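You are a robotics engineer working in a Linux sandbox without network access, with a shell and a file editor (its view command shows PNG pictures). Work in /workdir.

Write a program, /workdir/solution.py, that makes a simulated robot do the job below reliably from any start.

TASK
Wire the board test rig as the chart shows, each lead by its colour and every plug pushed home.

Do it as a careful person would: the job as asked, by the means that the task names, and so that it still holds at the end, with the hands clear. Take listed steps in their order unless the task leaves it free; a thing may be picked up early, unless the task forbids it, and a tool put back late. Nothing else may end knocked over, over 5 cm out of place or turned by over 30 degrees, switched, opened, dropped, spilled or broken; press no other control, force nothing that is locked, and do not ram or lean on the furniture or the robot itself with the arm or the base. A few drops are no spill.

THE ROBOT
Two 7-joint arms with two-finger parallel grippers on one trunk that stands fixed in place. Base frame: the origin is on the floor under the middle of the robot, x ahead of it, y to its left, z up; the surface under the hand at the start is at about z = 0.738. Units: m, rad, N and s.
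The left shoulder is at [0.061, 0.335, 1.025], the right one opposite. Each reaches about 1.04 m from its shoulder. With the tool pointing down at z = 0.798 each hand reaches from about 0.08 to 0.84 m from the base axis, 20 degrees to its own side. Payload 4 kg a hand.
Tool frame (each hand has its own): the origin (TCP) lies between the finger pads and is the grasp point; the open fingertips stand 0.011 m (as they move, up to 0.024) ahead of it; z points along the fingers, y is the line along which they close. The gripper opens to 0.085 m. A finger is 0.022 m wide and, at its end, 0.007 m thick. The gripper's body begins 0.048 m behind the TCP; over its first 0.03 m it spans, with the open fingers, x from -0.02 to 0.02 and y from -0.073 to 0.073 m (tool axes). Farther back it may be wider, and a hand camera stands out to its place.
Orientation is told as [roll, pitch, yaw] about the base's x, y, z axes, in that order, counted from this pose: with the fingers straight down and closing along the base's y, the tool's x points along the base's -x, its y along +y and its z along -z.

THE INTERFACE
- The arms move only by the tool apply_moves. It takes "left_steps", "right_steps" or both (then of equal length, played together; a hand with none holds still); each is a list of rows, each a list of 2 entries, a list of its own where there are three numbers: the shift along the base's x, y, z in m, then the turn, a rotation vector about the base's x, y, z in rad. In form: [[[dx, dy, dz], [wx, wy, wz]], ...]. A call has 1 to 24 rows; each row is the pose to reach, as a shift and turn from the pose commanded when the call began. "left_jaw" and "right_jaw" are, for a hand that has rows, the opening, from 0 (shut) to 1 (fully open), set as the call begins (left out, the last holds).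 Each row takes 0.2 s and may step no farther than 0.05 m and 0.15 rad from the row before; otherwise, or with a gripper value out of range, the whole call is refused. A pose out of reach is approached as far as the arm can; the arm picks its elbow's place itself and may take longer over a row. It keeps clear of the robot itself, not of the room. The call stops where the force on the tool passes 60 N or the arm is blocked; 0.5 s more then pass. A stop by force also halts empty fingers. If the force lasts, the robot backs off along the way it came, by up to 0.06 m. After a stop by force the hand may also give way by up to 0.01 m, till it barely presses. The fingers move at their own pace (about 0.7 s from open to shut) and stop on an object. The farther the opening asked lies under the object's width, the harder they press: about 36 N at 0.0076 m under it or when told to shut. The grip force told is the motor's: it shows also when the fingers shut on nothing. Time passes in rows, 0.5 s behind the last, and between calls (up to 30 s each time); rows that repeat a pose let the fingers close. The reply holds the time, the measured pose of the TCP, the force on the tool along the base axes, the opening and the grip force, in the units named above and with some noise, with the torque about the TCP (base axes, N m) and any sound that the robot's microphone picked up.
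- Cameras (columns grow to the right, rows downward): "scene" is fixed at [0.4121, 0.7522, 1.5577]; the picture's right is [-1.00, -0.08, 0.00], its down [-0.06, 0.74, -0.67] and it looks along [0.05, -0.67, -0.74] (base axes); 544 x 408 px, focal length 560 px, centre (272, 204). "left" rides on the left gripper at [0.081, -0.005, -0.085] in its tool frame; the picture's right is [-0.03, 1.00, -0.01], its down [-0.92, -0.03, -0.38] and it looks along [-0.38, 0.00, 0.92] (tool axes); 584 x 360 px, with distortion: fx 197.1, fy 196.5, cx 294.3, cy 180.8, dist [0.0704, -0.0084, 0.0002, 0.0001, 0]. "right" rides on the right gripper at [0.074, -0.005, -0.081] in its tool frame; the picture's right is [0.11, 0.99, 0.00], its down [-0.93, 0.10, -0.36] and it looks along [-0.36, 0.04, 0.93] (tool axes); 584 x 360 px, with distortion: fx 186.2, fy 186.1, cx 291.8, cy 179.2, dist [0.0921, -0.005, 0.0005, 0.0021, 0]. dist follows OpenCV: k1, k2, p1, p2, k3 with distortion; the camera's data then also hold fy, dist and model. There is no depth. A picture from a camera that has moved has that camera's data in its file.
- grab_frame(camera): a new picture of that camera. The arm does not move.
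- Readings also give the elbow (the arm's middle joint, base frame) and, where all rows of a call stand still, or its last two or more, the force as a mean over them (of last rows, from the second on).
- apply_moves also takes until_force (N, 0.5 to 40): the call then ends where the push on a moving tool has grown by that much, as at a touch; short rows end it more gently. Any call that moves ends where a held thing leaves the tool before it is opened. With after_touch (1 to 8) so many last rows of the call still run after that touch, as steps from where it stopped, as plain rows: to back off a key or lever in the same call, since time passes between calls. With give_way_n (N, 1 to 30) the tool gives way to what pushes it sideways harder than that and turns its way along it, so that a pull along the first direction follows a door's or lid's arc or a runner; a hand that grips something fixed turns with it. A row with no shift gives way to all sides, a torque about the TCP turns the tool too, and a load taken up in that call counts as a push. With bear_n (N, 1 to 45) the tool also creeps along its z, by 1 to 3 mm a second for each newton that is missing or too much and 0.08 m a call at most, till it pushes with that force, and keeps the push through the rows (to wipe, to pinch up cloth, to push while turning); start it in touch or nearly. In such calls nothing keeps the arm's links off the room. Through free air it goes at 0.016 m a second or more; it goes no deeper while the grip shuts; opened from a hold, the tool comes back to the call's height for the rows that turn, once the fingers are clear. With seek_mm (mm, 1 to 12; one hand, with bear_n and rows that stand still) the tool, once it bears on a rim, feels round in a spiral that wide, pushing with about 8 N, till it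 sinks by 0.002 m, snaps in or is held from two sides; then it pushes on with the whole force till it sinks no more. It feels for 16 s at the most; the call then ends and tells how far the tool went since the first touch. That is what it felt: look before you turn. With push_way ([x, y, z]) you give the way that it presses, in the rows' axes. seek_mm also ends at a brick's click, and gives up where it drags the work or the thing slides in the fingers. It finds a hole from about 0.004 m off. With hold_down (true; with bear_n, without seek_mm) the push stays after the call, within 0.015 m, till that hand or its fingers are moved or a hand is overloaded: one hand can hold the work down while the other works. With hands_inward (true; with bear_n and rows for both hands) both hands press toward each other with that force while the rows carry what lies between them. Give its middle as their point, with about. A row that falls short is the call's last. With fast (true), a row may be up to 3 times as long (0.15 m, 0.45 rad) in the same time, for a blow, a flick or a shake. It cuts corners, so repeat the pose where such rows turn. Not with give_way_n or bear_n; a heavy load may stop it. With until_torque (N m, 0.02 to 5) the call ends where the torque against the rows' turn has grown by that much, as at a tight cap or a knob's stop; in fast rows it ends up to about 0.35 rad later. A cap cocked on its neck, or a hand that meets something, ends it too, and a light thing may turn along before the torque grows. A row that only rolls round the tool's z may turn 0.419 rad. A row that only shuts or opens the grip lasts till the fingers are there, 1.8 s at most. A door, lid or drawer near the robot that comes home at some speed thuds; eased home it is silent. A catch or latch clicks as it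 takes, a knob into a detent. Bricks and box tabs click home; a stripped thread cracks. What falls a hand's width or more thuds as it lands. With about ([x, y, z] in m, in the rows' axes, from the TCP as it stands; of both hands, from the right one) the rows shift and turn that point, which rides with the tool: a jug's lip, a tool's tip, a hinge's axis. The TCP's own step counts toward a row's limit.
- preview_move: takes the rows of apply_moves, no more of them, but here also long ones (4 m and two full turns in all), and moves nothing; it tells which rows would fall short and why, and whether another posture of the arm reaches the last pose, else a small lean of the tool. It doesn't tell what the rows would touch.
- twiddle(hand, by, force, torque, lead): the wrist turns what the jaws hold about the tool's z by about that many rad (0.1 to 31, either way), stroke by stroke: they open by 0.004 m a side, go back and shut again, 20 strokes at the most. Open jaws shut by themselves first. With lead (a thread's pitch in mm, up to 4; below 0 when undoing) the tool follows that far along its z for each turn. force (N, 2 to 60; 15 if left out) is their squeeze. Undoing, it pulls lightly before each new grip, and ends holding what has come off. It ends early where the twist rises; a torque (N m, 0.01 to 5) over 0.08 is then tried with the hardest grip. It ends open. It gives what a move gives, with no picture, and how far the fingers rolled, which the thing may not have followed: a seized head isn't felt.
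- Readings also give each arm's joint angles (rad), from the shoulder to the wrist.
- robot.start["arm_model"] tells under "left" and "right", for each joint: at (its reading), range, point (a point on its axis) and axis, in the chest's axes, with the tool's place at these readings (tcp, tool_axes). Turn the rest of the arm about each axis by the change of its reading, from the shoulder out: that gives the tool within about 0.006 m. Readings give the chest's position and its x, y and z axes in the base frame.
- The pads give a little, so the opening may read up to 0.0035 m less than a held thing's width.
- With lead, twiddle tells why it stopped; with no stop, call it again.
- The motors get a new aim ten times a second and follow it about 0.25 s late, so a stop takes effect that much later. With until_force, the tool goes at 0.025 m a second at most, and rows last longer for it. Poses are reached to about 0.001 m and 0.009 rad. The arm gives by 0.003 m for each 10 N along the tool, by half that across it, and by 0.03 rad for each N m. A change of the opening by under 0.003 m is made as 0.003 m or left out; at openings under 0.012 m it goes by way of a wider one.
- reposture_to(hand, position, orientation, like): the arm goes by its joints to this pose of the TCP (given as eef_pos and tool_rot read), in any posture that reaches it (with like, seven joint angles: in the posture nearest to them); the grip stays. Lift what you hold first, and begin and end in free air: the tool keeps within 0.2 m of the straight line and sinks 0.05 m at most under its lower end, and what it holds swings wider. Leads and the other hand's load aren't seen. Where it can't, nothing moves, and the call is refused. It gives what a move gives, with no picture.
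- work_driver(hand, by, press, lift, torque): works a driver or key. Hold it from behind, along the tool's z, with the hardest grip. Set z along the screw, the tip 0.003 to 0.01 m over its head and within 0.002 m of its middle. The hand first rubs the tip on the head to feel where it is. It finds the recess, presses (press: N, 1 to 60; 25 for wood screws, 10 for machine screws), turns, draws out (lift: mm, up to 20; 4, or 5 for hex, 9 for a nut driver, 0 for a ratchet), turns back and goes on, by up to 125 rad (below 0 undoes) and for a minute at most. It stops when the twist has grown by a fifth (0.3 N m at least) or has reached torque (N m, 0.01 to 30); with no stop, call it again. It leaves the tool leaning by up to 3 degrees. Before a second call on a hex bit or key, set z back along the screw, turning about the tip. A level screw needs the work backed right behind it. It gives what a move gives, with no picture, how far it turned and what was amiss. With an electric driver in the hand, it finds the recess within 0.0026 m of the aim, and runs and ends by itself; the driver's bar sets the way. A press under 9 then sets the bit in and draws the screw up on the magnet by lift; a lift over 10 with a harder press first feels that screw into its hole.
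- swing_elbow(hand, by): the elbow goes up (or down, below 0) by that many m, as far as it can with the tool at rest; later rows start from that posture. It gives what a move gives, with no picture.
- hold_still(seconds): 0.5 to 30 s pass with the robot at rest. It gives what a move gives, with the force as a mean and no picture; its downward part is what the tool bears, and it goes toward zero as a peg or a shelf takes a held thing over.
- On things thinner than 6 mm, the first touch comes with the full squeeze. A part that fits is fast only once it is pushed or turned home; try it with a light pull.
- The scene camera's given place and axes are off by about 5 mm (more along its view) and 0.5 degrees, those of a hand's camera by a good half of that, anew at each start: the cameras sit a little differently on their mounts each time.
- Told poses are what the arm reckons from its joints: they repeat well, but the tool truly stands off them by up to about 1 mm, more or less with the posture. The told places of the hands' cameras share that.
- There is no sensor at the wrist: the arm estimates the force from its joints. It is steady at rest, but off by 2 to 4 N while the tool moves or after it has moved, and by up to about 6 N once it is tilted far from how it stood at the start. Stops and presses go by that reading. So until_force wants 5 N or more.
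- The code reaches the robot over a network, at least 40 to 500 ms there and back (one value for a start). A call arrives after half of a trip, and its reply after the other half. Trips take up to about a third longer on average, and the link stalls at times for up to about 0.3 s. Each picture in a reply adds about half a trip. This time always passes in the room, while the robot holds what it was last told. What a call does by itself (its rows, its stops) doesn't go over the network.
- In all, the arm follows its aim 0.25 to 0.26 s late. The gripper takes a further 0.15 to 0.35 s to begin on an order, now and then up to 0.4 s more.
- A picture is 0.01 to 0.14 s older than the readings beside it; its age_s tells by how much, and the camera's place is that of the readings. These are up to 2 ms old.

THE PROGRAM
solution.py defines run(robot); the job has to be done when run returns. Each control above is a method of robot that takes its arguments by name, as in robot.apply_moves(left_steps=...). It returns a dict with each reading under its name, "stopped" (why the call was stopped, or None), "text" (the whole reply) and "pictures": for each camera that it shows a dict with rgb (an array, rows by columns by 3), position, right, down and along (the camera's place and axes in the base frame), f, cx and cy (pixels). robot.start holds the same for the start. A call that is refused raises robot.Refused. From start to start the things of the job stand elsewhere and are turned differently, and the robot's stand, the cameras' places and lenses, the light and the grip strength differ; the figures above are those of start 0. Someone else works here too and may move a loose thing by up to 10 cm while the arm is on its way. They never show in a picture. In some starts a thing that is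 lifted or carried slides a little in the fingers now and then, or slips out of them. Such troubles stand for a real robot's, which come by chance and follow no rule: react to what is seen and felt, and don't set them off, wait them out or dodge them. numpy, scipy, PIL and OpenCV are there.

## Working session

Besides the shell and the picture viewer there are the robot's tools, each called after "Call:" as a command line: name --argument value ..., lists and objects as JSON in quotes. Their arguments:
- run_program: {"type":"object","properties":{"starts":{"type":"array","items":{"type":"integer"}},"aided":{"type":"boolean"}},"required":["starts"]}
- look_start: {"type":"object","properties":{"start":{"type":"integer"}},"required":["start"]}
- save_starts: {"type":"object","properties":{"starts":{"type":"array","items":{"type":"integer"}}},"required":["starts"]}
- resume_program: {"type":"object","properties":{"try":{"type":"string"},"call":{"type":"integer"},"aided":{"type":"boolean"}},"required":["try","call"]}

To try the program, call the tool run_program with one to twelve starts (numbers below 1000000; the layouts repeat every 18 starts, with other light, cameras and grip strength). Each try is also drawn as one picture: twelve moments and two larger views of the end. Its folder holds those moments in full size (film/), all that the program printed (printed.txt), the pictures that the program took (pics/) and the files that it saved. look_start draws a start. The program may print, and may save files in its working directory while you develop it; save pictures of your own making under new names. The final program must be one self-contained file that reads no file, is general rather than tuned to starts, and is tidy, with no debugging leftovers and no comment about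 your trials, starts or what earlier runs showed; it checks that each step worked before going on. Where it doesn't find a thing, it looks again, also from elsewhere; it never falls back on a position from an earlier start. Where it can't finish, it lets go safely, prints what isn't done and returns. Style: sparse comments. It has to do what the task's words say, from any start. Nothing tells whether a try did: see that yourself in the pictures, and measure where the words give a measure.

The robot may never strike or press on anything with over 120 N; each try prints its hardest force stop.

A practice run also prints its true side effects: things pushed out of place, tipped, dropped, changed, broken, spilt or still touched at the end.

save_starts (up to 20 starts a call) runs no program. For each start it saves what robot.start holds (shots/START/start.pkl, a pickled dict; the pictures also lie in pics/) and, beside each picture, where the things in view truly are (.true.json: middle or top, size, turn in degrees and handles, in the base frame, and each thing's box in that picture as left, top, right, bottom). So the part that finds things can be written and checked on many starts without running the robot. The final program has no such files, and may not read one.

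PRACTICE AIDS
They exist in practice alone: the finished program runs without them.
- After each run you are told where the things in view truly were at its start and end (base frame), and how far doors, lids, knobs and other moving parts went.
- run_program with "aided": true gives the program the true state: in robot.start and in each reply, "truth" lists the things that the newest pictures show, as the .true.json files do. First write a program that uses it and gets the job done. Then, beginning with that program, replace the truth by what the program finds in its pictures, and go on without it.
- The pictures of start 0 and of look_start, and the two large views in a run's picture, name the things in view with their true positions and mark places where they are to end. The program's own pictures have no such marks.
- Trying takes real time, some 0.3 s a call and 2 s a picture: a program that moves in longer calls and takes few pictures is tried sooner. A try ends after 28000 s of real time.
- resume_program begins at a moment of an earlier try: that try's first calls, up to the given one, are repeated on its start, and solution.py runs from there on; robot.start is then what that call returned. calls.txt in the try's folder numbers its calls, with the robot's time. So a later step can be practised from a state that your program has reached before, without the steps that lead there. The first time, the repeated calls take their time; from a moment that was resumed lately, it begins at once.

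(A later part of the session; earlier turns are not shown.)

```bash
cd /workdir && cat src/h_job.py
```

```text
from g_hands import *

# Leads whose loops can hang off the rig's edges come first. The adapter stays free for long, to hold the rig by.
ORDER = {"white": 0, "green": 0.03, "blue": 0.06, "black": 0.09, "red": 0.12, "yellow": 0.15, "grey": 0.6}
PATIENCE = (4, 8, 12)  # setbacks after which a lead has to wait till the others have had their turn
TIME_ALLOWED = 7200
VANTAGES = ((0.03, 0.34), (0.0, 0.46), (0.13, 0.26), (-0.08, 0.26), (-0.14, 0.08))  # round the rig, in the bench's axes


class Job:
    def __init__(self, body, wiring):
        self.body, self.room, self.hands, self.wiring = body, body.room, Hands(body), wiring
        self.grounds, self.loose_ends, self.tried, self.bad_spots = [], {}, defaultdict(list), defaultdict(list)
        self.colour, self.setbacks, self.second_tries = None, dict.fromkeys(wiring, 0), defaultdict(int)

    def free_sockets(self, colour):
        return [name for name in self.wiring[colour] if name not in self.room.filled]

    def anchor(self, colour):
        """The socket that already holds one end of this lead, if any."""
        return next((name for name in self.wiring[colour] if name in self.room.filled), None)

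    def open_leads(self):
        for limit in PATIENCE:
            colours = [colour for colour in ORDER if self.free_sockets(colour) and self.setbacks[colour] < limit]
            if colours:
                return colours
        return []

    def side_of(self, point):
        return "left" if self.room.rig.local(point)[1] > 0 else "right"

    def look_down(self, point, distance):
        hand = self.side_of(point)
        park(self.body, other(hand), point)
        yaws = np.degrees(GIVING_YAW[hand] + self.room.bench.yaw) + np.array([0, 30, -30, 90, -90, 180])
        return Ground(self.body.look_at(hand, at_height(point, self.room.rig.table), distance, yaws, [5, -10, 25, 45], 0.12), self.room)

    def look_around(self, turn):
        """Looks at the bench on both sides of the rig, from elsewhere at each turn."""
        x, y = VANTAGES[turn]
        grounds = [self.look_down(self.room.rig.centre + self.room.bench.axes @ [x, SIDES[side] * y, 0], 0.32)
                   for side in sorted(HANDS, key=lambda hand: self.body.aims[hand][2])]
        self.grounds = self.grounds[:2 * turn] + grounds
        return grounds

    def places(self, grounds, colour=None):
        """Places on the bench where a plug can be picked up again, and what speaks against each; this colour is no hindrance."""
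        room = self.room
        grid = plane_grid(at_height(room.rig.centre, room.rig.table), 0.3, 0.55, 0.002, room.bench.yaw)
        taken, hidden = zip(*[clutter(ground, grid, set(ORDER) - {colour}) for ground in grounds])
        bulky = np.max([np.multiply(*ground.view.sample(grid, ground.bulky)) for ground in grounds], 0)
        crowding = (spread(30.0 * np.any(taken, 0) + 4 * np.all(hidden, 0), 41) + spread(20 * bulky, 81))[::10, ::10].ravel()
        places = grid[::10, ::10].reshape(-1, 3)
        reach = np.where(room.rig.local(places)[:, 1] > 0, *[self.body.span(hand, places) for hand in HANDS])
        margin = np.minimum.reduce([room.on_bench(places), room.from_board(places) - 0.03,
                                    room.distance(places + 0.15 * UP) - 0.04, 0.75 - reach])
        costs = crowding + [20, 10, 15] @ np.maximum([0.11 - margin, 0.26 - room.bench.local(places)[:, 1], 0.4 - reach], 0)
        return places[margin > 0.06], costs[margin > 0.06]

    def spots(self, colour, sockets, hand=None):
        """The best places for the loose end of a lead that a hand takes to one of these sockets, as (cost, socket, place)."""
        room, (places, costs), found = self.room, self.places(self.grounds, colour), []
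        for place in self.bad_spots[colour]:
            costs += np.exp(-np.linalg.norm((places - place)[:, :2], axis=1) ** 2 / 0.04 ** 2)
        if hand:
            costs += 80 * np.maximum(self.body.span(hand, places) - 0.78, 0) ** 2
        for socket in sockets:
            foot = at_height(room.rig.socket(socket), room.rig.table)
            length = np.linalg.norm(places - foot, axis=1)
            totals = costs + 6 * length * np.mean(room.from_board(np.linspace(foot, places, 20)) < 0, 0) + 5 * (0.27 - length)
            found += [(totals[i], socket, places[i]) for i in np.flatnonzero((0.17 < length) & (length < 0.27))]
        if not found:
            raise Trouble("there is no room for the lead's loose end")
        found.sort(key=lambda spot: spot[0])
        best = found[:1]
        for spot in found:
            if (spot[1] == best[0][1] and self.side_of(spot[2]) == self.side_of(best[0][2])
                    and all(np.linalg.norm(spot[2] - kept[2]) > 0.035 for kept in best)):
                best.append(spot)
        return best[:15]

    def lines(self):
        """The best stretches of bench for a whole lead on either side of the rig, as (cost, first place, last place)."""
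        (places, costs), found = self.places(self.grounds, self.colour), []
        for place, cost in zip(places[::2], costs[::2]):
            totals = costs + 30 * np.abs(np.linalg.norm(places - place, axis=1) - 0.16)
            away = np.linalg.norm((place - self.loose_ends[self.colour])[:2])
            found.append((cost + totals.min() + 3 * away, places[totals.argmin()], place))
        found.sort(key=lambda line: line[0])
        return [line for side in HANDS for line in [line for line in found if self.side_of(line[2]) == side][:35]]

    def shifts(self, ground, cord, end):
        """The best (cost, shift) pairs for the end of a lead that lies badly."""
        socket = self.anchor(cord.colour)
        places, costs = self.places([ground], socket and cord.colour)
        shifts = (places - end) * [1, 1, 0]
        costs += 20 * np.abs(np.linalg.norm(shifts, axis=1) - 0.07) + 12 * np.maximum(shifts @ cord.axis, 0)
        costs += 30 * clutter(ground, cord.centre + np.linspace(0.15, 1, 30)[:, None, None] * shifts, ORDER)[0].mean(0)
        if socket:
            costs += 60 * np.maximum(np.linalg.norm(places - self.room.rig.socket(socket), axis=1) - 0.24, 0)
        return [(costs[i], shifts[i]) for i in np.argsort(costs)[:12]]

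    def move_aside(self, ground, colour):
        """Moves a lead to where there is more room, by its cord and if possible just behind a plug; tells the place."""
        plugs, options = find_plugs(ground, [colour])[:len(self.free_sockets(colour))], []
        guesses = [plug._replace(kind=CORD, centre=plug.centre - 0.04 * plug.axis, score=0.5) for plug in plugs]
        for cord in find_cords(ground, colour) + guesses:
            way = min((nose_of(plug) - cord.centre for plug in plugs), key=np.linalg.norm,
                      default=0.02 * unit(cord.centre - self.room.rig.centre))
            if np.linalg.norm(way) > 0.045 if plugs else self.setbacks[colour]:
                cord = pointed(cord, way)
                options.append((4 * np.linalg.norm(way) + 2 * finger_room(ground, cord, 0.08)[0] - cord.score, cord, way))
        for _, cord, way in sorted(options, key=lambda option: option[0] + 0.3 * self.tries(option[1]))[:6]:
            hand, shifts = self.side_of(cord.centre), self.shifts(ground, cord, cord.centre + way)
            view = self.hands.close_view(hand, cord, partial(self.hands.ways_aside, shifts))
            piece = view and free_piece(view, cord, 0.065, plugs)
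            if piece:
                self.note(cord)
                return cord.centre + way + self.hands.drag(hand, piece, finger_room(view, piece, 0)[1], shifts)
        return None

    def note(self, plug):
        self.colour, self.loose_ends[plug.colour] = plug.colour, plug.centre
        self.tried[plug.colour].append(plug.centre)

    def tries(self, plug):
        return sum(np.linalg.norm(plug.centre - place) < (0.02 if plug.kind is CORD else 0.01) for place in self.tried[plug.colour])

    def take_plug(self, grounds, costs):
        """Takes a plug that lies free, of one of the colours that costs are given for; each setback makes it less choosy."""
        options = []
        for ground in grounds:
            for plug in find_plugs(ground, list(costs)):
                crowding, tries, setbacks = finger_room(ground, plug, 0.08)[0], self.tries(plug), self.setbacks[plug.colour]
                if crowding < 0.12 + 0.03 * setbacks and tries < 2 + setbacks // 3:
                    options.append((costs[plug.colour] + 2 * crowding + 0.2 * tries - plug.score - 0.05 * (plug.kind.name == "wide"), plug))
        return any(self.try_plug(plug) for _, plug in sorted(options, key=lambda option: option[0])[:6])

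    def try_plug(self, guess):
        """Takes a plug if a close look bears out that it lies free; looks again if it points another way."""
        hand, socket, plug = self.side_of(guess.centre), self.anchor(guess.colour), guess
        anchor = socket and self.room.rig.socket(socket)
        for _ in range(2):
            view, expected = self.hands.close_view(hand, plug, partial(self.hands.ways_up, anchor)), plug.axis
            if not view:
                return False
            plug = plug_near(view, plug)
            if plug.score < 0.6 or plug.axis @ expected > 0.9:
                break
        self.note(guess)
        crowding, opening = finger_room(view, plug, 0.25)
        if plug.score < 0.6 or crowding > 0.055 + 0.025 * self.setbacks[plug.colour]:
            return False
        self.hands.pick(hand, plug, opening, anchor)
        return True

    def fetch_near(self, place, colour):
        """Takes a plug from near this place, after moving its lead aside if need be."""
        for moves_left in (2, 1, 0):
            ground = self.look_down(place, 0.26)
            if self.take_plug([ground], {colour: 0}):
                return True
            place = self.move_aside(ground, colour) if moves_left else None
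            if place is None:
                return False

    def fetch(self, colours):
        """Searches the bench for a plug of one of these colours and takes it."""
        for turn in range(len(VANTAGES)):
            grounds = self.look_around(turn)
            costs = {colour: 0.15 * self.spots(colour, self.wiring[colour])[0][0] + ORDER[colour] + 0.05 * self.setbacks[colour]
                     for colour in colours}
            if self.take_plug(grounds, costs):
                return True
            for colour in sorted(costs, key=costs.get):
                traces = [plug for ground in grounds for plug in find_plugs(ground, [colour])]
                traces = traces or [cord for ground in grounds for cord in find_cords(ground, colour)]
                if traces and self.fetch_near(max(traces, key=lambda trace: trace.score).centre, colour):
                    return True
        return False

    def plug_in(self, socket, slack):
        self.hands.insert(socket, slack)
        self.room.filled[socket] = self.colour
        self.hands.leave_plug(socket)
        if self.hands.count_seated() < len(self.room.filled):
            raise Trouble("a plug was heard coming out")

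    def toward(self, socket, place):
        return 0.04 * unit(at_height(place - self.room.rig.socket(socket), 0)) + 0.035 * UP

    def seat_first(self, spots):
        socket = spots[0][1]
        self.loose_ends[self.colour] = place = self.hands.lay_out(spots)
        self.second_tries[self.colour] = 0
        self.plug_in(socket, self.toward(socket, place))

    def begin_lead(self):
        if not self.fetch(self.open_leads()):
            raise Trouble("no plug can be taken")
        sockets, hold = self.wiring[self.colour], self.hands.hold
        spots = self.spots(self.colour, {"wide": sockets[:1], "slim": sockets[1:]}.get(hold.kind.name, sockets), other(hold.hand))
        _, socket, place = spots[0]
        self.hands.hand_over(socket, self.toward(socket, place), spot=place)
        self.seat_first(spots)

    def slack_side(self, first, second):
        """The side of the line between two sockets where a loop of cord covers the fewest empty ones."""
        rig = self.room.rig
        side, middle = unit(np.cross(UP, rig.socket(second) - rig.socket(first))), (rig.socket(first) + rig.socket(second)) / 2
        empty = np.array([rig.socket(name) for name in SOCKETS if name not in self.room.filled]) - middle
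        return min((side, -side), key=lambda way: np.exp(-np.linalg.norm(empty - 0.07 * way, axis=1) ** 2 / 0.08 ** 2).sum())

    def finish_lead(self):
        colour, place = self.colour, self.loose_ends[self.colour]
        anchor, (socket,) = self.anchor(colour), self.free_sockets(colour)
        self.second_tries[colour] += 1
        if self.second_tries[colour] > 2 or not (self.fetch_near(place, colour) or self.take_plug(self.look_around(0), {colour: 0})):
            self.bad_spots[colour].append(place)
            self.hands.unplug(anchor)
            self.seat_first(self.spots(colour, [anchor], self.hands.hold.hand))
            raise Trouble("its second plug had to be laid out anew")
        slack = 0.08 * self.slack_side(anchor, socket) + 0.11 * UP
        self.hands.hand_over(socket, slack, anchor=self.room.rig.socket(anchor))
        self.plug_in(socket, slack)

    def lay_aside(self):
        """Lays the lead that is in hand where it can be taken up afresh."""
        hand, anchor = self.hands.hold.hand, self.anchor(self.colour)
        park(self.body, other(hand), self.loose_ends[self.colour])
        if anchor:
            self.hands.put_down([(cost, place, place) for cost, _, place in self.spots(self.colour, [anchor], hand)], 0.17)
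        else:
            self.hands.put_down(self.lines(), HANG + 0.03)
        self.loose_ends[self.colour] = self.body.aims[hand][:3]

    def clear_hands(self):
        for hand in HANDS:
            self.hands.let_go(hand)
        for hand in HANDS:
            park(self.body, hand, self.room.rig.centre)

    def view_rig(self):
        rig, hand = self.room.rig, self.body.nearest(self.room.rig.centre)
        park(self.body, other(hand), rig.centre)
        return self.body.look_at(hand, rig.centre, 0.3, np.degrees(rig.yaw) + np.array([180, 160, 200]), [22, 38], 0.18)

    def check_rig(self):
        """Sees whether the rig has been moved; if a plug was heard coming out, feels for it and pushes it home again."""
        body, room, hands, view = self.body, self.room, self.hands, self.view_rig()
        rig = room.follow_rig(view, 0.62) or room.rig
        doubts = {name: room.rig_top.bareness(view, rig, name) + 0.2 * (colour == self.colour) + 0.1 * (i + 1 == len(room.filled))
                  for i, (name, colour) in enumerate(room.filled.items())}
        for name in sorted(doubts, key=doubts.get, reverse=True):
            if hands.count_seated() >= len(room.filled):
                break
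            if hands.regrip(name) is None:
                del room.filled[name]
            else:
                hands.push_home(body.aims[hands.hold.hand], FIRM_PUSH)
                hands.leave_plug(name)

    def clear_rig(self):
        """Takes the lead back to the bench if it has fallen on the rig."""
        room, top = self.room, RigGround(self.view_rig(), self.room)
        hand, guesses = self.body.nearest(room.rig.centre), find_plugs(top, [self.colour])
        if set(look_alikes(self.colour)).isdisjoint(room.filled.values()):
            guesses += find_cords(top, self.colour)
        guesses.sort(key=lambda guess: 0.3 * self.tries(guess) + finger_room(top, guess, 0.08)[0] - guess.score)
        for guess, sign in product(guesses[:4], (1, -1)):
            guess = pointed(guess, sign * room.rig.axes[:, 0])
            view = room.from_plugs(nose_of(guess)) > 0.02 and self.hands.close_view(hand, guess, self.hands.ways_off)
            piece = view and free_piece(view, guess, 0.2)
            if piece and room.from_plugs(nose_of(piece)) > 0.02:
                self.note(guess)
                self.hands.lift_off(hand, piece, finger_room(view, piece, 0)[1])
                self.loose_ends[self.colour] = room.rig.world([0, 0.3 * SIDES[hand], 0])
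                self.lay_aside()
                return

    def attempt(self, step):
        try:
            step()
        except Trouble as trouble:
            print("Setback with the %s lead: %s." % (self.colour, trouble))
            return False
        return True

    def recover(self):
        """Puts things in order after a setback; a lead that was lost or keeps failing may lie on the rig."""
        lost = self.hands.hold is not None or self.setbacks[self.colour] > 2
        if self.hands.holding():
            lost = not self.attempt(self.lay_aside)
        self.attempt(self.clear_hands)
        for _ in range(3):
            if not lost or self.anchor(self.colour) or self.attempt(self.clear_rig):
                break
            self.attempt(self.clear_hands)
        self.attempt(self.check_rig)

    def work(self):
        while self.open_leads() and self.body.state["clock"] < TIME_ALLOWED:
            self.colour = max(self.open_leads(), key=lambda colour: self.anchor(colour) is not None)
            if not self.attempt(self.finish_lead if self.anchor(self.colour) else self.begin_lead):
                self.setbacks[self.colour] += 1
                self.recover()
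            elif not self.open_leads():
                self.attempt(self.check_rig)
        self.attempt(self.clear_hands)


def run(robot):
    body = Body(robot, robot.start)
    wiring = survey(body)
    if wiring is None:
        print("Not done: no lead is wired, as the rig and its chart couldn't be made out.")
        return
    job = Job(body, wiring)
    job.work()
    for colour in wiring:
        if job.free_sockets(colour):
            print("Not done: the %s lead isn't in %s." % (colour, " and ".join(job.free_sockets(colour))))
    if job.hands.count_seated() < len(job.room.filled):
        print("Not done: a plug that was heard coming out isn't home again.")
```

```bash
cd /workdir && cat src/d_motion.py
```

```text
from c_arm import *

FULL_OPENING = 0.085
FINGER_END, FINGER_HALF, OPEN_TIPS = 0.0237, 0.011, 0.012 * UP
STORED = (0.53, 0.98, 0.45)  # from where on, and how high, instruments fill the bench's far left corner
HEADROOM = (0.48, 0.72)  # from this depth on, the space over the bench is free only up to this height
SWING_ROWS = 6  # a hanging lead stays calm if the hand takes one full swing to start and to stop
GIVE = np.array([0.0002, 0.0002, 0.00055])  # m per N
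# Spheres (x, y, z, radius) that cover the hand behind its fingertips, in the tool's axes.
HAND_SPHERES = np.array([
    [0, 0.018, -0.012, 0.012], [0, -0.018, -0.012, 0.012], [0, 0.035, -0.045, 0.02], [0, -0.035, -0.045, 0.02],
    [0, 0.05, -0.075, 0.022], [0, -0.05, -0.075, 0.022], [0, 0, -0.05, 0.02], [0, 0, -0.095, 0.04],
    [0, 0, -0.135, 0.045], [0, 0, -0.185, 0.047], [0, 0, -0.245, 0.05], [0, 0, -0.31, 0.06],
    [0.084, 0, -0.097, 0.024], [0.055, 0.025, -0.16, 0.028], [0.055, -0.025, -0.16, 0.028], [-0.05, 0, -0.1, 0.022]])
ARM_RADII = np.concatenate([HAND_SPHERES[:, 3], [0.05, 0.05, 0.055, 0.075, 0.07, 0.065, 0.065, 0.07]])

Plan = namedtuple("Plan", "cost hand index path posture way")


def other(hand):
    return HANDS[1 - HANDS.index(hand)]


def aim_axes(aim):
    """Tool axes of aims given as (x, y, z, yaw, pitch, roll); with pitch over 0 the camera is uppermost."""
    aim = np.asarray(aim)
    turn = Rotation.from_euler("ZXY", aim.reshape(-1, 6)[:, [3, 5, 4]])
    return turn.as_matrix().reshape(aim.shape[:-1] + (3, 3)) @ DOWN


def angles_of(axes, near_yaw):
    yaw, roll, pitch = Rotation.from_matrix(axes @ DOWN).as_euler("ZXY")
    return near_yaw + wrap(yaw - near_yaw), pitch, roll


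def aim_at(point, held, yaw, pitch=0.0, roll=0.0):
    """The aim that brings a point given in the tool's axes to a point in the room."""
    aim = np.array([*point, yaw, pitch, roll])
    return shifted(aim, -aim_axes(aim) @ held)


def shifted(aim, by):
    return np.asarray(aim) + [*by, 0, 0, 0]


def raised(aim, height):
    return shifted(aim, height * UP)


def box_distance(points, half):
    d = np.abs(points) - half
    return np.linalg.norm(np.maximum(d, 0), axis=-1) + np.minimum(d.max(-1), 0)


def spheres(points, tool):
    hand = points[:, 7, None] + HAND_SPHERES[:, :3] @ tool.transpose(0, 2, 1)
    share = np.array([0.25, 0.5, 0.75, 1])[:, None]
    links = [points[:, a, None] + (points[:, b] - points[:, a])[:, None] * share for a, b in ((5, 3), (3, 1))]
    return np.concatenate([hand] + links, 1)


class Room:
    """What the arms keep clear of. The bench's frame lies at its near right corner, the chart's at its foot."""

    def __init__(self, rig, bench, chart):
        self.rig, self.bench, self.chart = rig, bench, chart
        self.filled, self.pale, self.rig_top = {}, None, None

    def follow_rig(self, view, least_score=0.68):
        """Takes the rig's pose from a picture if it has been moved; tells the pose that the picture shows, if any."""
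        score, seen = self.rig_top.locate(view, self.rig)
        if score < least_score:
            return None
        if np.linalg.norm(seen.world(MODULE_BOX) - self.rig.world(MODULE_BOX), axis=1).max() > 0.005:
            self.rig = seen
        return seen

    def on_bench(self, points):
        """How far points are inside the edges of the bench's top."""
        local = self.bench.local(points)[..., :2]
        return np.minimum(local, [BENCH_DEPTH, BENCH_WIDTH] - local).min(-1)

    def from_board(self, points):
        return box_distance(self.rig.local(points)[..., :2], BOARD_BOX[1, :2])

    def from_plugs(self, points):
        """How far points are from the plugs that stand in the rig."""
        gaps = [box_distance(points - self.rig.socket(name), [0, 0, 0.035]) - 0.007 for name in self.filled]
        return np.minimum.reduce([np.ones(points.shape[:-1]), *gaps])

    def distance(self, points):
        rig = self.rig
        gaps = [points[..., 2] - rig.table, box_distance(rig.local(points) + [0, 0, 0.05], [0.103, 0.173, 0.05]), self.from_plugs(points)]
        x, y, z = np.moveaxis(self.chart.local(points), -1, 0)
        face = z * np.sin(CHART_LEAN) - x * np.cos(CHART_LEAN)
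        gaps.append(np.maximum.reduce([face, np.abs(y) - CHART_WIDTH / 2, z - CHART_TOP]) - 0.012)
        x, y, z = np.moveaxis(self.bench.local(points), -1, 0)
        gaps.append(y - np.interp(z, [0.3, 0.5], [0.008, 0.03]))
        gaps.append(np.maximum.reduce([STORED[0] - x, STORED[1] - y, z - STORED[2]]))
        gaps.append(np.maximum(HEADROOM[0] - x, HEADROOM[1] - z))
        gaps.append(np.hypot(points[..., 0] + 0.03, points[..., 1]) - 0.06)
        return np.minimum.reduce(gaps)


class Body:
    """The robot's two arms: where they are aimed, and how they get elsewhere."""

    def __init__(self, robot, start):
        self.robot, self.state, self.room, self.heard = robot, start, None, ""
        self.arms = {h: Arm(start["arm_model"][h], start["chest position"]) for h in HANDS}
        self.mounts = {h: np.zeros(6) for h in HANDS}
        self.told, self.aims, self.eyes = {}, {h: np.zeros(6) for h in HANDS}, {}
        for hand in HANDS:
            self.resync(hand)
            pos, axes = self.pose(hand)
            self.eyes[hand] = (start["pictures"][hand]["position"] - pos) @ axes

    def call(self, control, **arguments):
        try:
            self.state = getattr(self.robot, control)(**arguments)
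        except self.robot.Refused as refusal:
            raise Trouble("a move was refused: %s" % refusal)
        self.heard += str(self.state.get("heard") or "")

    def pose(self, hand):
        turn = Rotation.from_euler("xyz", self.state[hand + "_tool_rot"]).as_matrix()
        return np.array(self.state[hand + "_eef_pos"]), turn @ DOWN

    def joints(self, hand):
        return np.array(self.state[hand + "_joint angles"])

    def width(self, hand):
        return self.state[hand + "_width"]

    def force(self, hand):
        return np.array(self.state[hand + "_wrist_force"])

    def span(self, hand, points):
        """How far out from this hand's shoulder points lie."""
        return np.linalg.norm((points - self.arms[hand].shoulder)[..., :2], axis=-1)

    def spare_reach(self, hand, aims):
        """How much farther out the wrist could go than it is at these aims."""
        arm = self.arms[hand]
        return arm.upper + arm.fore - np.linalg.norm(aims[..., :3] - arm.hand * aim_axes(aims)[..., 2] - arm.shoulder, axis=-1)

    def nearest(self, point):
        return min(HANDS, key=lambda hand: self.span(hand, point))

    def resync(self, hand):
        pos, axes = self.told[hand] = self.pose(hand)
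        self.aims[hand] = np.array([*pos, *angles_of(axes, self.aims[hand][3])])

    def look(self, camera):
        view = View(self.robot.grab_frame(camera=camera)["pictures"][camera])
        if camera in HANDS:
            view = corrected(view, self.mounts[camera])
            view.tool, view.width = self.pose(camera), self.width(camera)
        return view

    def move(self, hand, *aims, step=0.04, jaw=None, swinging=False, **options):
        """Goes straight from aim to aim; tells whether the hand got there unstopped."""
        rows, last = [], self.aims[hand]
        for aim in aims:
            d = np.asarray(aim) - last
            count = int(max(np.linalg.norm(d[:3]) / step, np.hypot(abs(d[3]) + abs(d[4]), d[5]) / 0.145)) + 1
            rows += [last + d * (i + 1) / count for i in range(count)]
            last = rows[-1]
        if swinging:
            rows = [self.aims[hand]] * (SWING_ROWS - 1) + rows + [last] * (SWING_ROWS - 1)
            rows = [np.mean(rows[i:i + SWING_ROWS], 0) for i in range(len(rows) - SWING_ROWS + 1)]
        if jaw is not None:
            options[hand + "_jaw"] = min(jaw / FULL_OPENING, 1.0)
        for chunk in np.array_split(rows, -(-len(rows) // 24)):
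            pos, axes = self.told[hand]
            steps = [[(row[:3] - pos).tolist(), rotvec(aim_axes(row) @ axes.T).tolist()] for row in chunk]
            self.call("apply_moves", **{hand + "_steps": steps}, **options)
            self.aims[hand], self.told[hand] = chunk[-1], (chunk[-1][:3], aim_axes(chunk[-1]))
            if self.state["stopped"] or "out of reach" in self.state["text"]:
                for halted in HANDS if self.state["stopped"] else [hand]:
                    self.resync(halted)
                return False
        if len(rows) > 3 and np.linalg.norm(self.force(hand)) < 6:
            # In free air the hand comes to rest where the robot really aims it.
            aim = self.aims[hand] = shifted(last, 0.4 * (self.pose(hand)[0] - last[:3]))
            self.told[hand] = aim[:3], aim_axes(aim)
        return True

    def travel(self, hand, *aims, **options):
        if not self.move(hand, *aims, **options):
            raise Trouble("the %s hand didn't get there: %s" % (hand, self.state["stopped"] or "out of reach"))

    def feel(self, hand, force, *aims):
        """Moves slowly; tells whether nothing held the hand back with this force."""
        return self.move(hand, *aims, step=0.045, until_force=force) or not self.state["stopped"]

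    def shift(self, hand, by, **options):
        return self.move(hand, shifted(self.aims[hand], by), **options)

    def relax(self, hand):
        """Aims the hand where it is."""
        self.shift(hand, self.pose(hand)[0] - self.aims[hand][:3], step=0.005)

    def unload(self, hand):
        """Takes back what the arm has given under a push."""
        self.resync(hand)
        if np.linalg.norm(self.force(hand)) > 6:
            self.shift(hand, self.force(hand) * GIVE)
            self.resync(hand)

    def grip(self, hand, opening):
        self.shift(hand, [0, 0, 0], jaw=opening)

    def risk(self, hand, q, rival=None):
        """A cost for each posture: small in the open, infinite where it would touch or pass a joint's end."""
        arm = self.arms[hand]
        points, hinges, tool = arm.forward(q)
        centres = spheres(points, tool)
        gaps = self.room.distance(centres) - ARM_RADII
        near_hand, near_room = gaps[:, :16].min(1), gaps[:, 16:].min(1)
        near_arm = (box_distance(centres[:, :16] - arm.shoulder, [0, 0, 0.15]) - ARM_RADII[:16]).min(1) - 0.09
        if rival is not False:
            rival = self.joints(other(hand)) if rival is None else rival
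            others = spheres(*self.arms[other(hand)].forward(rival[None])[::2])[0]
            squares = (centres ** 2).sum(-1)[..., None] + (others ** 2).sum(-1) - 2 * centres @ others.T
            apart = np.sqrt(np.abs(squares)) - ARM_RADII - ARM_RADII[:, None]
            near_arm = np.minimum(near_arm, apart.min((1, 2)) - 0.015)
        # With the upper arm upright, the elbow may swing to any side.
        margins = np.array([near_hand / 0.015, near_room / 0.06, near_arm / 0.04, arm.slack(q) / 0.2, q[:, 3] / 0.6, np.abs(q[:, 1]) / 0.25])
        cost = [1, 1.5, 1, 1, 1, 3 if hand == "right" else 0.5] @ np.maximum(1 - margins, 0)
        return np.where(margins.min(0) < 0, np.inf, cost + 0.5 * hinges[:, 3, 2] ** 4 + 0.04 * q[:, 0] ** 2)

    def simulate_leg(self, hand, q, begin, end, grace, rival):
        """As simulate, for one straight move; its first steps of grace may be risky."""
        arm, d, worst, travel = self.arms[hand], end - begin, np.zeros(len(q)), np.zeros(len(q))
        counts = np.ceil(np.maximum(np.linalg.norm(d[:, :3], axis=1) / 0.04, np.linalg.norm(d[:, 3:], axis=1) / 0.2))
        for i in range(1, int(counts.max(initial=0)) + 1):
            live = np.flatnonzero(np.isfinite(worst) & (counts >= i))
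            if not len(live):
                break
            aims = begin[live] + d[live] * (i / counts[live, None])
            new, reached = arm.settle(q[live], aims[:, :3], aim_axes(aims))
            jump = np.abs(new - q[live]).max(1)
            cost = np.where(reached & (jump < 0.7), self.risk(hand, new, rival) + 4 * np.maximum(jump - 0.35, 0), np.inf)
            worst[live] = np.maximum(worst[live], np.where(grace[live] >= i, np.minimum(cost, 3), cost))
            travel[live] += jump
            q[live] = new
        return q, worst, travel

    def simulate(self, hand, q, paths, rival=None):
        """Where the arm's joints end up along each path of aims, the worst risk on it, and their travel."""
        q, worst, travel = q.copy(), np.where(self.spare_reach(hand, paths).min(1) > -0.005, 0, np.inf), np.zeros(len(q))
        grace = 2 * (np.isinf(self.risk(hand, q, rival)) | (q[:, 3] < 0.25))
        for begin, end in zip(paths.swapaxes(0, 1), paths.swapaxes(0, 1)[1:]):
            live = np.flatnonzero(np.isfinite(worst))
            _, firsts, same = np.unique(np.hstack([q, end])[live], axis=0, return_index=True, return_inverse=True)
            some = live[firsts]
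            ends, risks, travels = self.simulate_leg(hand, q[some], begin[some], end[some], (grace * (travel == 0))[some], rival)
            q[live], worst[live], travel[live] = ends[same], np.maximum(worst[live], risks[same]), travel[live] + travels[same]
        return q, worst, travel

    def sweep(self, hand, aims):
        """The places that the arm is going to pass along these aims."""
        arm, postures = self.arms[hand], [self.joints(hand)[None]]
        for aim in np.linspace([self.aims[hand], *aims[:-1]], aims, 14, axis=1).reshape(-1, 1, 6):
            postures.append(arm.settle(postures[-1], aim[:, :3], aim_axes(aim))[0])
        return cKDTree(spheres(*arm.forward(np.concatenate(postures))[::2]).reshape(-1, 3))

    def approaches(self, hand, aim):
        """Ways from the present aim to another: straight or over the top, turning either way round."""
        now, ways = self.aims[hand], []
        turn = wrap(aim[3] - now[3])
        for yaw in (now[3] + turn, now[3] + turn - np.copysign(2 * np.pi, turn)):
            end = np.array([*aim[:3], yaw, *aim[4:]])
            far = np.linalg.norm(end[:2] - now[:2]) > 0.06 or abs(yaw - now[3]) > 0.6
            height = self.room.rig.top + 0.13 if far else 0
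            ways.append([now] + [raised(a, max(height - a[2], 0)) for a in (now, end)] + [end])
        return np.array(ways)

    def ease(self, hand, aim):
        """The least risk of any posture at this aim, the other arm left aside."""
        return self.risk(hand, self.arms[hand].inverse(aim[:3], aim_axes(aim)), False).min(initial=np.inf)

    def plan(self, hand, paths, costs, rival=None):
        """Ranks the ways to take up and follow one of the paths, if need be in another posture."""
        arm, now = self.arms[hand], self.joints(hand)
        paths = np.array(paths, float)
        firsts, which = np.unique(paths[:, 0], axis=0, return_inverse=True)

        def ranked(starts):
            options = [(i, *start) for k, *start in starts if np.isfinite(start[2]) for i in np.flatnonzero(which == k)]
            if not options:
                return []
            index, postures, ways, efforts = zip(*options)
            _, risks, travels = self.simulate(hand, np.array(postures), paths[list(index)], rival)
            totals = np.take(costs, index) + efforts + risks + 0.05 * travels
            return [Plan(totals[i], hand, index[i], paths[index[i]], postures[i], ways[i])
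                    for i in np.argsort(totals) if np.isfinite(totals[i])]

        ways = np.concatenate([self.approaches(hand, aim) for aim in firsts])
        ends, risks, travels = self.simulate(hand, np.tile(now, (len(ways), 1)), ways)
        plans = ranked([(i // 2, ends[i], ways[i], 0.5 * risks[i] + 0.08 * travels[i]) for i in range(len(ways))])
        if not (plans and plans[0].cost < min(costs) + 1.4):
            postures = [arm.inverse(aim[:3], aim_axes(aim)) for aim in firsts]
            plans += ranked([(k, q, None, 0.9 + 0.5 * risk + 0.2 * np.abs(q - now).max())
                             for k, some in enumerate(postures) for q, risk in zip(some, self.risk(hand, some))])
        return plans

    def joint_route(self, hand, goal):
        """Postures to pass on the way to another, such that the hand stays high and clear."""
        arm, now = self.arms[hand], self.joints(hand)
        ends = arm.forward(np.array([now, goal]))[0][:, 7]
        rng = np.random.default_rng(0)
        vias = (now + goal) / 2 + rng.normal(size=(150, 7)) * np.linspace(0, 1, 150)[:, None] * [1, 0.6, 1, 0.6, 1, 1, 0.5]
        share = np.linspace(0, 1, 13)[1:, None, None]
        q = np.concatenate([now + (vias - now) * share, vias + (goal - vias) * share])
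        flat = q.reshape(-1, 7)
        points = arm.forward(flat)[0]
        from_ends = np.linalg.norm(points[:, 7, None] - ends, axis=-1)
        floor = np.minimum((ends[:, 2] - 0.012 + 0.5 * from_ends).min(1), self.room.rig.top + 0.12)
        wide = (points[:, 7, 2] < floor) | (points[:, 7, 0] < 0.2) | (np.abs(points[:, 5:, 1]).max(1) > 0.65)
        risks = np.where(wide, np.inf, self.risk(hand, flat)).reshape(q.shape[:2]).max(0)
        totals = risks + 0.3 * (np.abs(vias - now).max(1) + np.abs(goal - vias).max(1)) + np.linspace(0, 0.3, 150)
        best = totals.argmin()
        if not np.isfinite(totals[best]):
            return None
        track = np.concatenate([ends[:1], points[:, 7].reshape(len(q), -1, 3)[:, best]])
        stops = [0]
        while stops[-1] < len(q):
            a = stops[-1]
            b = len(q) if best == 0 or a >= len(share) else len(share)
            while b > a + 1 and (np.linalg.norm(track[a:b + 1] - np.linspace(track[a], track[b], b + 1 - a), axis=1).max() > 0.12
                                 or track[a:b + 1, 2].min() < min(track[a, 2], track[b, 2]) - 0.03):
                b -= 1
            stops.append(b)
        return q[np.array(stops[1:]) - 1, best]

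    def take_up(self, plan, jaw):
        """Brings the arm to a plan's first aim in the plan's posture."""
        hand, aim = plan.hand, plan.path[0]
        if plan.way is not None:
            self.travel(hand, *plan.way[1:], jaw=jaw)
        else:
            route = self.joint_route(hand, plan.posture)
            if route is None:
                return False
            self.grip(hand, jaw)
            points, _, tools = self.arms[hand].forward(route)
            points[-1, 7], tools[-1] = aim[:3], aim_axes(aim)
            for q, pos, axes in zip(route, points[:, 7], tools):
                self.call("reposture_to", hand=hand, position=pos.tolist(), like=q.tolist(),
                          orientation=Rotation.from_matrix(axes @ DOWN).as_euler("xyz").tolist())
                self.resync(hand)
                if self.state["stopped"]:
                    raise Trouble("the %s arm was stopped on its way" % hand)
        self.aims[hand], self.told[hand] = aim.copy(), (aim[:3], aim_axes(aim))
        return True

    def start_best(self, plans, jaw=None):
        for plan in sorted(plans, key=lambda plan: plan.cost)[:60]:
            if self.take_up(plan, jaw):
                return plan
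        raise Trouble("no arm can get there")

    def go(self, hand, aims, costs, jaw=None):
        """Goes to the best of several aims."""
        return self.start_best(self.plan(hand, np.array(aims)[:, None], costs), jaw)

    def choose(self, hand, paths, costs, rival=None):
        """The index of the best path that goes on from the present aim and posture."""
        paths = np.array([[self.aims[hand], *path] for path in paths])
        _, risks, travels = self.simulate(hand, np.tile(self.joints(hand), (len(paths), 1)), paths, rival)
        totals = costs + risks + 0.05 * travels
        if not np.isfinite(totals.min()):
            raise Trouble("the %s arm finds no clear way on" % hand)
        return totals.argmin()

    def look_at(self, hand, point, distance, yaws, pitches, slant=0.38):
        """A picture of a point, seen at a slant to the tool's z; earlier yaws and pitches (degrees) are liked better."""
        target = self.eyes[hand] + distance * rot_y(-slant) @ UP
        aims = [aim_at(point, target, *np.radians([yaw, pitch])) for yaw in yaws for pitch in pitches]
        self.go(hand, aims, [0.25 * (i + j) for i in range(len(yaws)) for j in range(len(pitches))], jaw=0.02)
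        return self.look(hand)
```

```bash
cd /workdir && cat src/f_survey.py src/c_arm.py; cat exp/spy.py exp/only.py exp/res.py exp/e12.py b.sh
```

```text
from e_plugs import *

CAMERAS = ("scene", *HANDS)
SIDES = {"left": 1, "right": -1}
GIVING_YAW = {"left": 1.5 * np.pi, "right": 0.5 * np.pi}


def park(body, hand, busy, sweep=None):
    """Takes an arm up and away from where the other one is going to reach, and out of its sweep."""
    now, height = body.aims[hand], body.room.rig.top + 0.22
    lane = np.linspace(body.arms[other(hand)].shoulder[:2], busy[:2], 12)

    def crowding(postures):
        centres = spheres(*body.arms[hand].forward(np.array(postures))[::2])
        gaps = np.linalg.norm(centres[..., None, :2] - lane, axis=-1).min(-1) - ARM_RADII
        swept = 0 if sweep is None else np.maximum(0.125 + ARM_RADII - sweep.query(centres)[0], 0).max(1)
        return 12 * np.maximum(0.31 - gaps[:, :16].min(1), 0) + 30 * np.maximum(0.19 - gaps.min(1), 0) + 120 * swept

    if crowding([body.joints(hand)])[0] > 0.25 or now[2] < height - 0.08:
        places = [now[:2]] + [[x, SIDES[hand] * y] for x in (0.2, 0.28, 0.38, 0.5, 0.62) for y in (0.24, 0.32, 0.4, 0.48, 0.56)]
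        aims = np.array([[[*place, height, yaw, 0, 0]] for place in places for yaw in (now[3], GIVING_YAW[hand])])
        plans = body.plan(hand, aims, np.zeros(len(aims)))
        extras = crowding([plan.posture for plan in plans]) if plans else []
        body.start_best([plan._replace(cost=plan.cost + extra) for plan, extra in zip(plans, extras)])


def settle_rig(rig, views):
    """The rig's pose and the cameras' mounts from the rings in (hand, view) pairs, and the views that show them."""
    guesses = [rig] + [guess for score, guess in (spot_rig(view) for _, view in views[2::3]) if score > 0.6]
    rig = max(guesses, key=lambda guess: sum(len(find_rings(view, guess, 0.016)) for _, view in views[1::2]))
    mounts = {hand: np.zeros(6) for hand in HANDS}
    for reach in (0.016, 0.004):
        shots = [(hand, view, find_rings(corrected(view, mounts[hand]), rig, reach)) for hand, view in views]
        shots = [shot for shot in shots if len(shot[2]) >= 4]
        if any(sum(shot[0] == hand for shot in shots) < 2 for hand in HANDS):
            raise Trouble("the rig's sockets don't show")
        rig, mounts, _ = adjust(rig, shots)
    return rig, mounts, [corrected(view, mounts[hand]) for hand, view, _ in shots]


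def sight_rig(body):
    """The rig's rough pose; the hands go up and apart if they hide it."""
    for x, y, z in ((0.4, 0.25, 1.1), (0.3, 0.2, 1.12), (0.5, 0.3, 1.14), (0.5, 0.2, 1.1)):
        score, rig = max((spot_rig(body.look(camera)) for camera in CAMERAS), key=lambda found: found[0])
        if score > 0.7:
            return rig
        for hand in sorted(HANDS, key=lambda hand: SIDES[hand] * body.aims[hand][1]):
            body.travel(hand, [x, SIDES[hand] * y, z, body.aims[hand][3], 0, 0])
    raise Trouble("the rig isn't in sight")


def measure_room(body, rig):
    """Measures rig and bench, and calibrates the hands' cameras on the rig."""
    body.mounts = {hand: np.zeros(6) for hand in HANDS}
    wall = min(-0.48, body.state["right_elbow"][1] - 0.12, body.aims["right"][1] - 0.13)
    room = body.room = Room(rig, Frame(0, wall, rig.table, 0), Frame(*rig.centre[:2] + [0.13, 0], rig.table, 0))
    views, around = [], [(hand, body.look(hand)) for hand in HANDS]
    for hand in sorted(HANDS, key=lambda hand: abs(body.aims[hand][1] - rig.centre[1])):
        park(body, other(hand), rig.centre)
        around.append((other(hand), body.look(other(hand))))
        for distance, yaws, pitches in ((0.25, [0, 20, 40], [-25, -10]), (0.22, [85, 60, 110], [15, 0, -15]),
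                                        (0.2, [175, 150, 200], [25, 35]), (0.32, [175, 150, 200], [35, 45])):
            try:
                views.append((hand, body.look_at(hand, rig.centre, distance, yaws, pitches)))
            except Trouble as trouble:
                print("Skipping a view of the rig: %s." % trouble)
    room.rig, body.mounts, clear = settle_rig(rig, views)
    room.pale, room.rig_top = pale_tint(clear, room.rig), RigTop(clear, room.rig)
    room.bench = find_bench([corrected(view, body.mounts[hand]) for hand, view in around + views], room.rig)


def consult_chart(body):
    room, views = body.room, []
    hand = min(HANDS, key=lambda hand: abs(body.aims[hand][1] - room.rig.centre[1]))
    for offset, distance in (((0.15, -0.05, -0.03), 0.27), ((0.18, -0.08, 0.03), 0.3), ((0.1, 0, -0.03), 0.3),
                             ((0.2, 0.02, 0.06), 0.3), ((0.08, -0.12, -0.03), 0.25)):
        views.append(body.look_at(hand, room.rig.centre + room.bench.axes @ offset, distance, [180, 160, 200], [60, 50]))
        chart = find_chart(views, room.rig, room.bench)
        wiring = read_chart(views, chart)
        if wiring:
            room.chart = chart
            return wiring
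    raise Trouble("the chart can't be read")


def survey(body):
    """Gets to know the room; tells the two sockets of each lead."""
    for _ in range(3):
        try:
            measure_room(body, sight_rig(body))
            return consult_chart(body)
        except Trouble as trouble:
            print("Looking again, as %s." % trouble)
    return None
from b_room import *


def turns(axis, angles):
    """Rotation matrices about one axis for many angles."""
    k = np.cross(np.eye(3), axis)
    angles = np.asarray(angles)[..., None, None]
    return np.eye(3) + np.sin(angles) * k + (1 - np.cos(angles)) * (k @ k)


class Arm:
    """Kinematics of one arm, for many postures at once."""

    def __init__(self, model, chest):
        self.limits = np.array(model["range"])
        self.points = np.array(model["point"] + [model["tcp"]]) + chest
        self.hinges = np.array([unit(a) for a in model["axis"]])
        self.tool = np.array(model["tool_axes"]).T
        points, hinges, tool = self.forward(-np.array([model["at"]]))
        self.points, self.hinges, self.tool = points[0], hinges[0], tool[0]
        self.signs = np.sign(self.hinges.sum(1))
        self.shoulder = self.points[1]
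        self.upper, self.fore, self.hand = np.diff(self.points[1::2, 2])

    def forward(self, q):
        """The joints' places and the TCP, the joints' axes, and the tool's axes."""
        turn = np.broadcast_to(np.eye(3), (len(q), 3, 3))
        points, hinges = [np.broadcast_to(self.points[0], (len(q), 3))], []
        for j in range(7):
            hinges.append(turn @ self.hinges[j])
            turn = turn @ turns(self.hinges[j], q[:, j])
            points.append(points[-1] + turn @ (self.points[j + 1] - self.points[j]))
        return np.stack(points, 1), np.stack(hinges, 1), turn @ self.tool

    def settle(self, q, pos, axes, rounds=4):
        """The nearest postures that reach the pose, and which of them got there."""
        for _ in range(rounds):
            points, hinges, tool = self.forward(q)
            twist = 0.5 * np.cross(tool, np.broadcast_to(axes, tool.shape), axis=1).sum(2)
            error = np.concatenate([pos - points[:, 7], 0.3 * twist], 1)
            jac = np.concatenate([np.cross(hinges, points[:, 7:] - points[:, :7]), 0.3 * hinges], 2)
            gram = jac.transpose(0, 2, 1) @ jac + 1e-4 * np.eye(6)
            q = q + np.clip((jac @ np.linalg.solve(gram, error[..., None]))[..., 0], -0.4, 0.4)
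        return q, np.linalg.norm(error, axis=1) < 0.003

    def inverse(self, pos, axes):
        """Postures within the joints' ranges that reach the pose, with the elbow all round."""
        span = pos - self.hand * axes[:, 2] - self.shoulder
        d = np.linalg.norm(span)
        along = (d * d + self.upper ** 2 - self.fore ** 2) / (2 * d)
        if not 0.24 < d < self.upper + self.fore - 0.004:
            return np.empty((0, 7))
        side = unit(np.cross(UP, span))
        swing = np.radians(np.arange(-105, 106, 15.0))[:, None]
        elbow = span / d * along + np.sqrt(self.upper ** 2 - along ** 2) * (
            np.cos(swing) * np.cross(span / d, side) + np.sin(swing) * side)
        elbow, flips = np.tile(elbow, (4, 1)), np.repeat([[1, 1, 1], [1, 1, -1], [-1, 1, 1], [-1, 1, -1]], len(swing), 0)
        turn, angles = np.broadcast_to(np.eye(3), (len(elbow), 3, 3)), []
        for link, flip in zip((elbow, span - elbow, np.broadcast_to(axes[:, 2], elbow.shape)), flips.T):
            x, y, z = np.einsum("nij,ni->jn", turn, link)
            angles += [np.arctan2(y * flip, x * flip), flip * np.arctan2(np.hypot(x, y), z)]
            turn = turn @ turns(UP, angles[-2]) @ turns([0, 1.0, 0], angles[-1])
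        rest = turn.transpose(0, 2, 1) @ axes @ self.tool.T
        q = np.column_stack(angles + [np.arctan2(rest[:, 1, 0], rest[:, 0, 0])]) * self.signs
        q, reached = self.settle(q[self.slack(q) > 0], pos, axes, 3)
        return q[reached & (self.slack(q) > 0.02)]

    def slack(self, q):
        return np.minimum(q - self.limits[:, 0], self.limits[:, 1] - q).min(-1)
import pickle,time,traceback,sys
np.set_printoptions(precision=4,suppress=True,linewidth=200)
LOG=[]; VIEWS=[]; CALLS=[]; STACK=[]; CTX={}; BRIEF=[]
_print=print
def log(*a): LOG.append('%d %.0fs '%(len(CALLS),CTX.get('clock',0))+' '.join(str(x) for x in a))
def print(*a):
    log('PRINT',*a); BRIEF.append('%d '%len(CALLS)+' '.join(str(x) for x in a).replace('Setback with the ','')[:110])
class Spy:
    def __init__(s,robot): s.r=robot; s.Refused=robot.Refused; s.start=robot.start
    def __getattr__(s,name):
        def f(**kw):
            if CTX.get('clock',0)>TIME_LIMIT: raise SystemError('time')
            r=getattr(s.r,name)(**kw); CALLS.append((name,kw,{k:v for k,v in r.items() if k not in('pictures','text')},STACK[-1:]))
            if 'clock' in r:
                CTX['clock']=r['clock']; h='left' if 'left_steps' in kw or kw.get('hand')=='left' else 'right'
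                F=np.array(r[h+'_wrist_force'])
                extra=[l[:150] for l in r['text'].split('\n') if not l.startswith(('left_','right_','left joints','right joints','chest','clock','hardest','stops so'))]
                if extra or np.linalg.norm(F)>7 or kw.get(h+'_jaw')==0 or 'bear_n' in kw: log(' ',STACK[-1:],h,np.array(r[h+'_eef_pos']),'F',F,'w',r[h+'_width'],{k:v for k,v in kw.items() if k in('seek_mm','bear_n')} or '',*extra)
            elif 'heard' in r['text']: log('  frame:',r['text'])
            return r
        return f
def brief(a):
    if isinstance(a,Plug): return '%s/%s%.0f %s hd%.0f s%.2f'%(a.colour,a.kind.name,a.kind.width*1000,a.centre.round(4),np.degrees(heading(a.axis)),a.score)
    if isinstance(a,np.ndarray) and a.size<7: return a.round(4)
    if isinstance(a,float): return round(a,4)
    return a if isinstance(a,(str,bool)) else ''
def traced(owner,name):
    f=getattr(owner,name)
    def g(s,*a,**k):
        log(' '*len(STACK)+name,*map(brief,a)); STACK.append(name); CTX[owner.__name__]=s
        try: return f(s,*a,**k)
        finally:
            if name in SNAP: STACK.append('after_'+name); CTX['Body'].look('scene'); STACK.pop()
            STACK.pop()
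    setattr(owner,name,g)
SNAP=('finish_lead','begin_lead','lay_aside','free_lead'); TIME_LIMIT=2800
for o,names in ((Job,'begin_lead finish_lead take_plug fetch_near move_aside lay_aside clear_hands clear_rig check_rig look_around'),(Hands,'pick drag lift_off close_view lay_out hand_over insert push_home put_down unplug regrip step_rig free_lead pull leave_plug')):
    for n in names.split():
        if hasattr(o,n): traced(o,n)
_look=Body.look
def look(s,camera):
    CTX['Body']=s; v=_look(s,camera); d=dict(v.__dict__); d['rgb']=cv2.imencode('.png',v.rgb)[1]
    hold=CTX['Hands'].hold if 'Hands' in CTX else None
    j=CTX.get('Job'); VIEWS.append(dict(d,place=j and j.loose_ends.get(j.colour),n=len(CALLS),camera=camera,tag=(STACK or ['survey'])[-1],hold=hold and (hold.hand,tuple(hold.kind),*hold[2:]),poses={h:s.pose(h) for h in HANDS},colour=getattr(CTX.get('Job'),'colour',None),filled=dict(s.room.filled) if s.room else {},rig=s.room and (*s.room.rig.centre,s.room.rig.yaw))); return v
Body.look=look
_grip=Body.grip
def grip(s,hand,opening):
    if STACK[-1:]==['hand_over'] and opening==0: STACK.append('hov_at'); s.look(hand); STACK.pop()
    _grip(s,hand,opening)
Body.grip=grip
_fr=Room.follow_rig
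def fr(s,view,*a):
    old=s.rig; r=_fr(s,view,*a)
    log('  rig',r and ((r.centre-old.centre)[:2]*1000).round(1),r and round(np.degrees(r.yaw-old.yaw),1),'MOVED'*(s.rig is not old),{n:round(float(s.rig_top.bareness(view,r or old,n)),2) for n in SOCKETS} if STACK[-1]=='check_rig' else '')
    return r
Room.follow_rig=fr
_run=run
def run(robot):
    t=time.time()
    try: _run(Spy(robot))
    except Exception: log(traceback.format_exc()); BRIEF.append(traceback.format_exc().strip().split("\n")[-1])
    room=CTX['Body'].room
    pickle.dump(dict(views=VIEWS,calls=CALLS,mounts=CTX['Body'].mounts,pale=room.pale,room=[(*f.centre,f.yaw) for f in (room.rig,room.bench,room.chart)]),open('spy.pkl','wb'))
    open('log.txt','w').write('\n'.join(LOG)+'\n')
    _print('\n'.join(BRIEF[-1:]),'\n%d setbacks, %.0f s sim, %.0f s real'%(len(BRIEF),CTX['clock'],time.time()-t))
TIME_LIMIT=900
_ol=Job.open_leads
Job.open_leads=lambda s:[c for c in _ol(s) if c in('yellow','grey')]
# resume harness: rebuilds Body/Room from a spy.pkl
import pickle
def resumed(robot,run,n):
    d=pickle.load(open(f'/workdir/runs/{run}/spy.pkl','rb')); k=int(run.split('start')[1])
    st=pickle.load(open(f'/workdir/shots/{k%18}/start.pkl','rb')); b=Body(robot,st); b.state=robot.start; b.mounts=d['mounts']; V=[]
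    for x in d['views']:
        v=object.__new__(View); v.__dict__.update(x); v.rgb=cv2.imdecode(x['rgb'],1); V.append(v)
    for h in HANDS:
        b.aims[h][3]=GIVING_YAW[h]; b.resync(h); v=[v for v in V if v.camera==h][-1]; b.eyes[h]=(v.pos-v.tool[0])@v.tool[1]
    rig=Rig(*[v for v in V if v.tag!='survey' and v.rig][0].rig)
    cl=[corrected(v,d['mounts'][v.camera]) for v in V if v.tag=='survey' and v.camera!='scene'][:-1]
    cl=[v for v in cl if len(find_rings(v,rig,0.004))>=4 and v.width<0.03]
    last=[v for v in V if v.n>=n][0]
    room=b.room=Room(Rig(*last.rig),Frame(*d['room'][1]),Frame(*d['room'][2])); room.filled=dict(last.filled); b.heard='snap'*len(room.filled)
    room.pale,room.rig_top=pale_tint(cl,rig),RigTop(cl,rig)
    return b
WIRING={'grey':['DC OUT','DC IN'],'red':['REGULATOR +','AMMETER IN'],'black':['REGULATOR -','BAT -'],'yellow':['AMMETER OUT','BAT +'],'green':['TEST -','VOLTMETER -'],'blue':['TEST +','VOLTMETER +'],'white':['FLASHER USB','JIG USB']}
TIME_LIMIT=1250
def _run(robot):
    b=resumed(robot,'047_start124',307); j=Job(b,WIRING); j.colour='yellow'; CTX['Body']=b; STACK.append('exp')
    r=b.room.rig; park(b,'right',r.world([0,0.2,0]))
    with j.hands.rig_held('left',1) as g:
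        print('gripped',g)
        b.look_at('right',r.world([-0.11,0.15,-0.045]),0.2,[-120,-135,-105,-90,-150,180],[45,35,25,10],0.38)
        s=b.aims['left']
        for h in (0.026,0.042):
            b.move('left',*[raised(s,h)]*10,step=0.003); b.look('right')
        o=raised(s,0.042)+[0.03,0,0,-0.093,0,0]
        b.move('left',o,step=0.003); b.look('right'); b.look('scene')
        b.move('left',raised(o,-0.044),step=0.003); b.look('right')
./build.sh src/a_geom.py src/b_rig.py src/b_room.py src/c_arm.py src/d_motion.py src/e_plugs.py src/f_survey.py src/g_hands.py src/h_job.py "$@"
```

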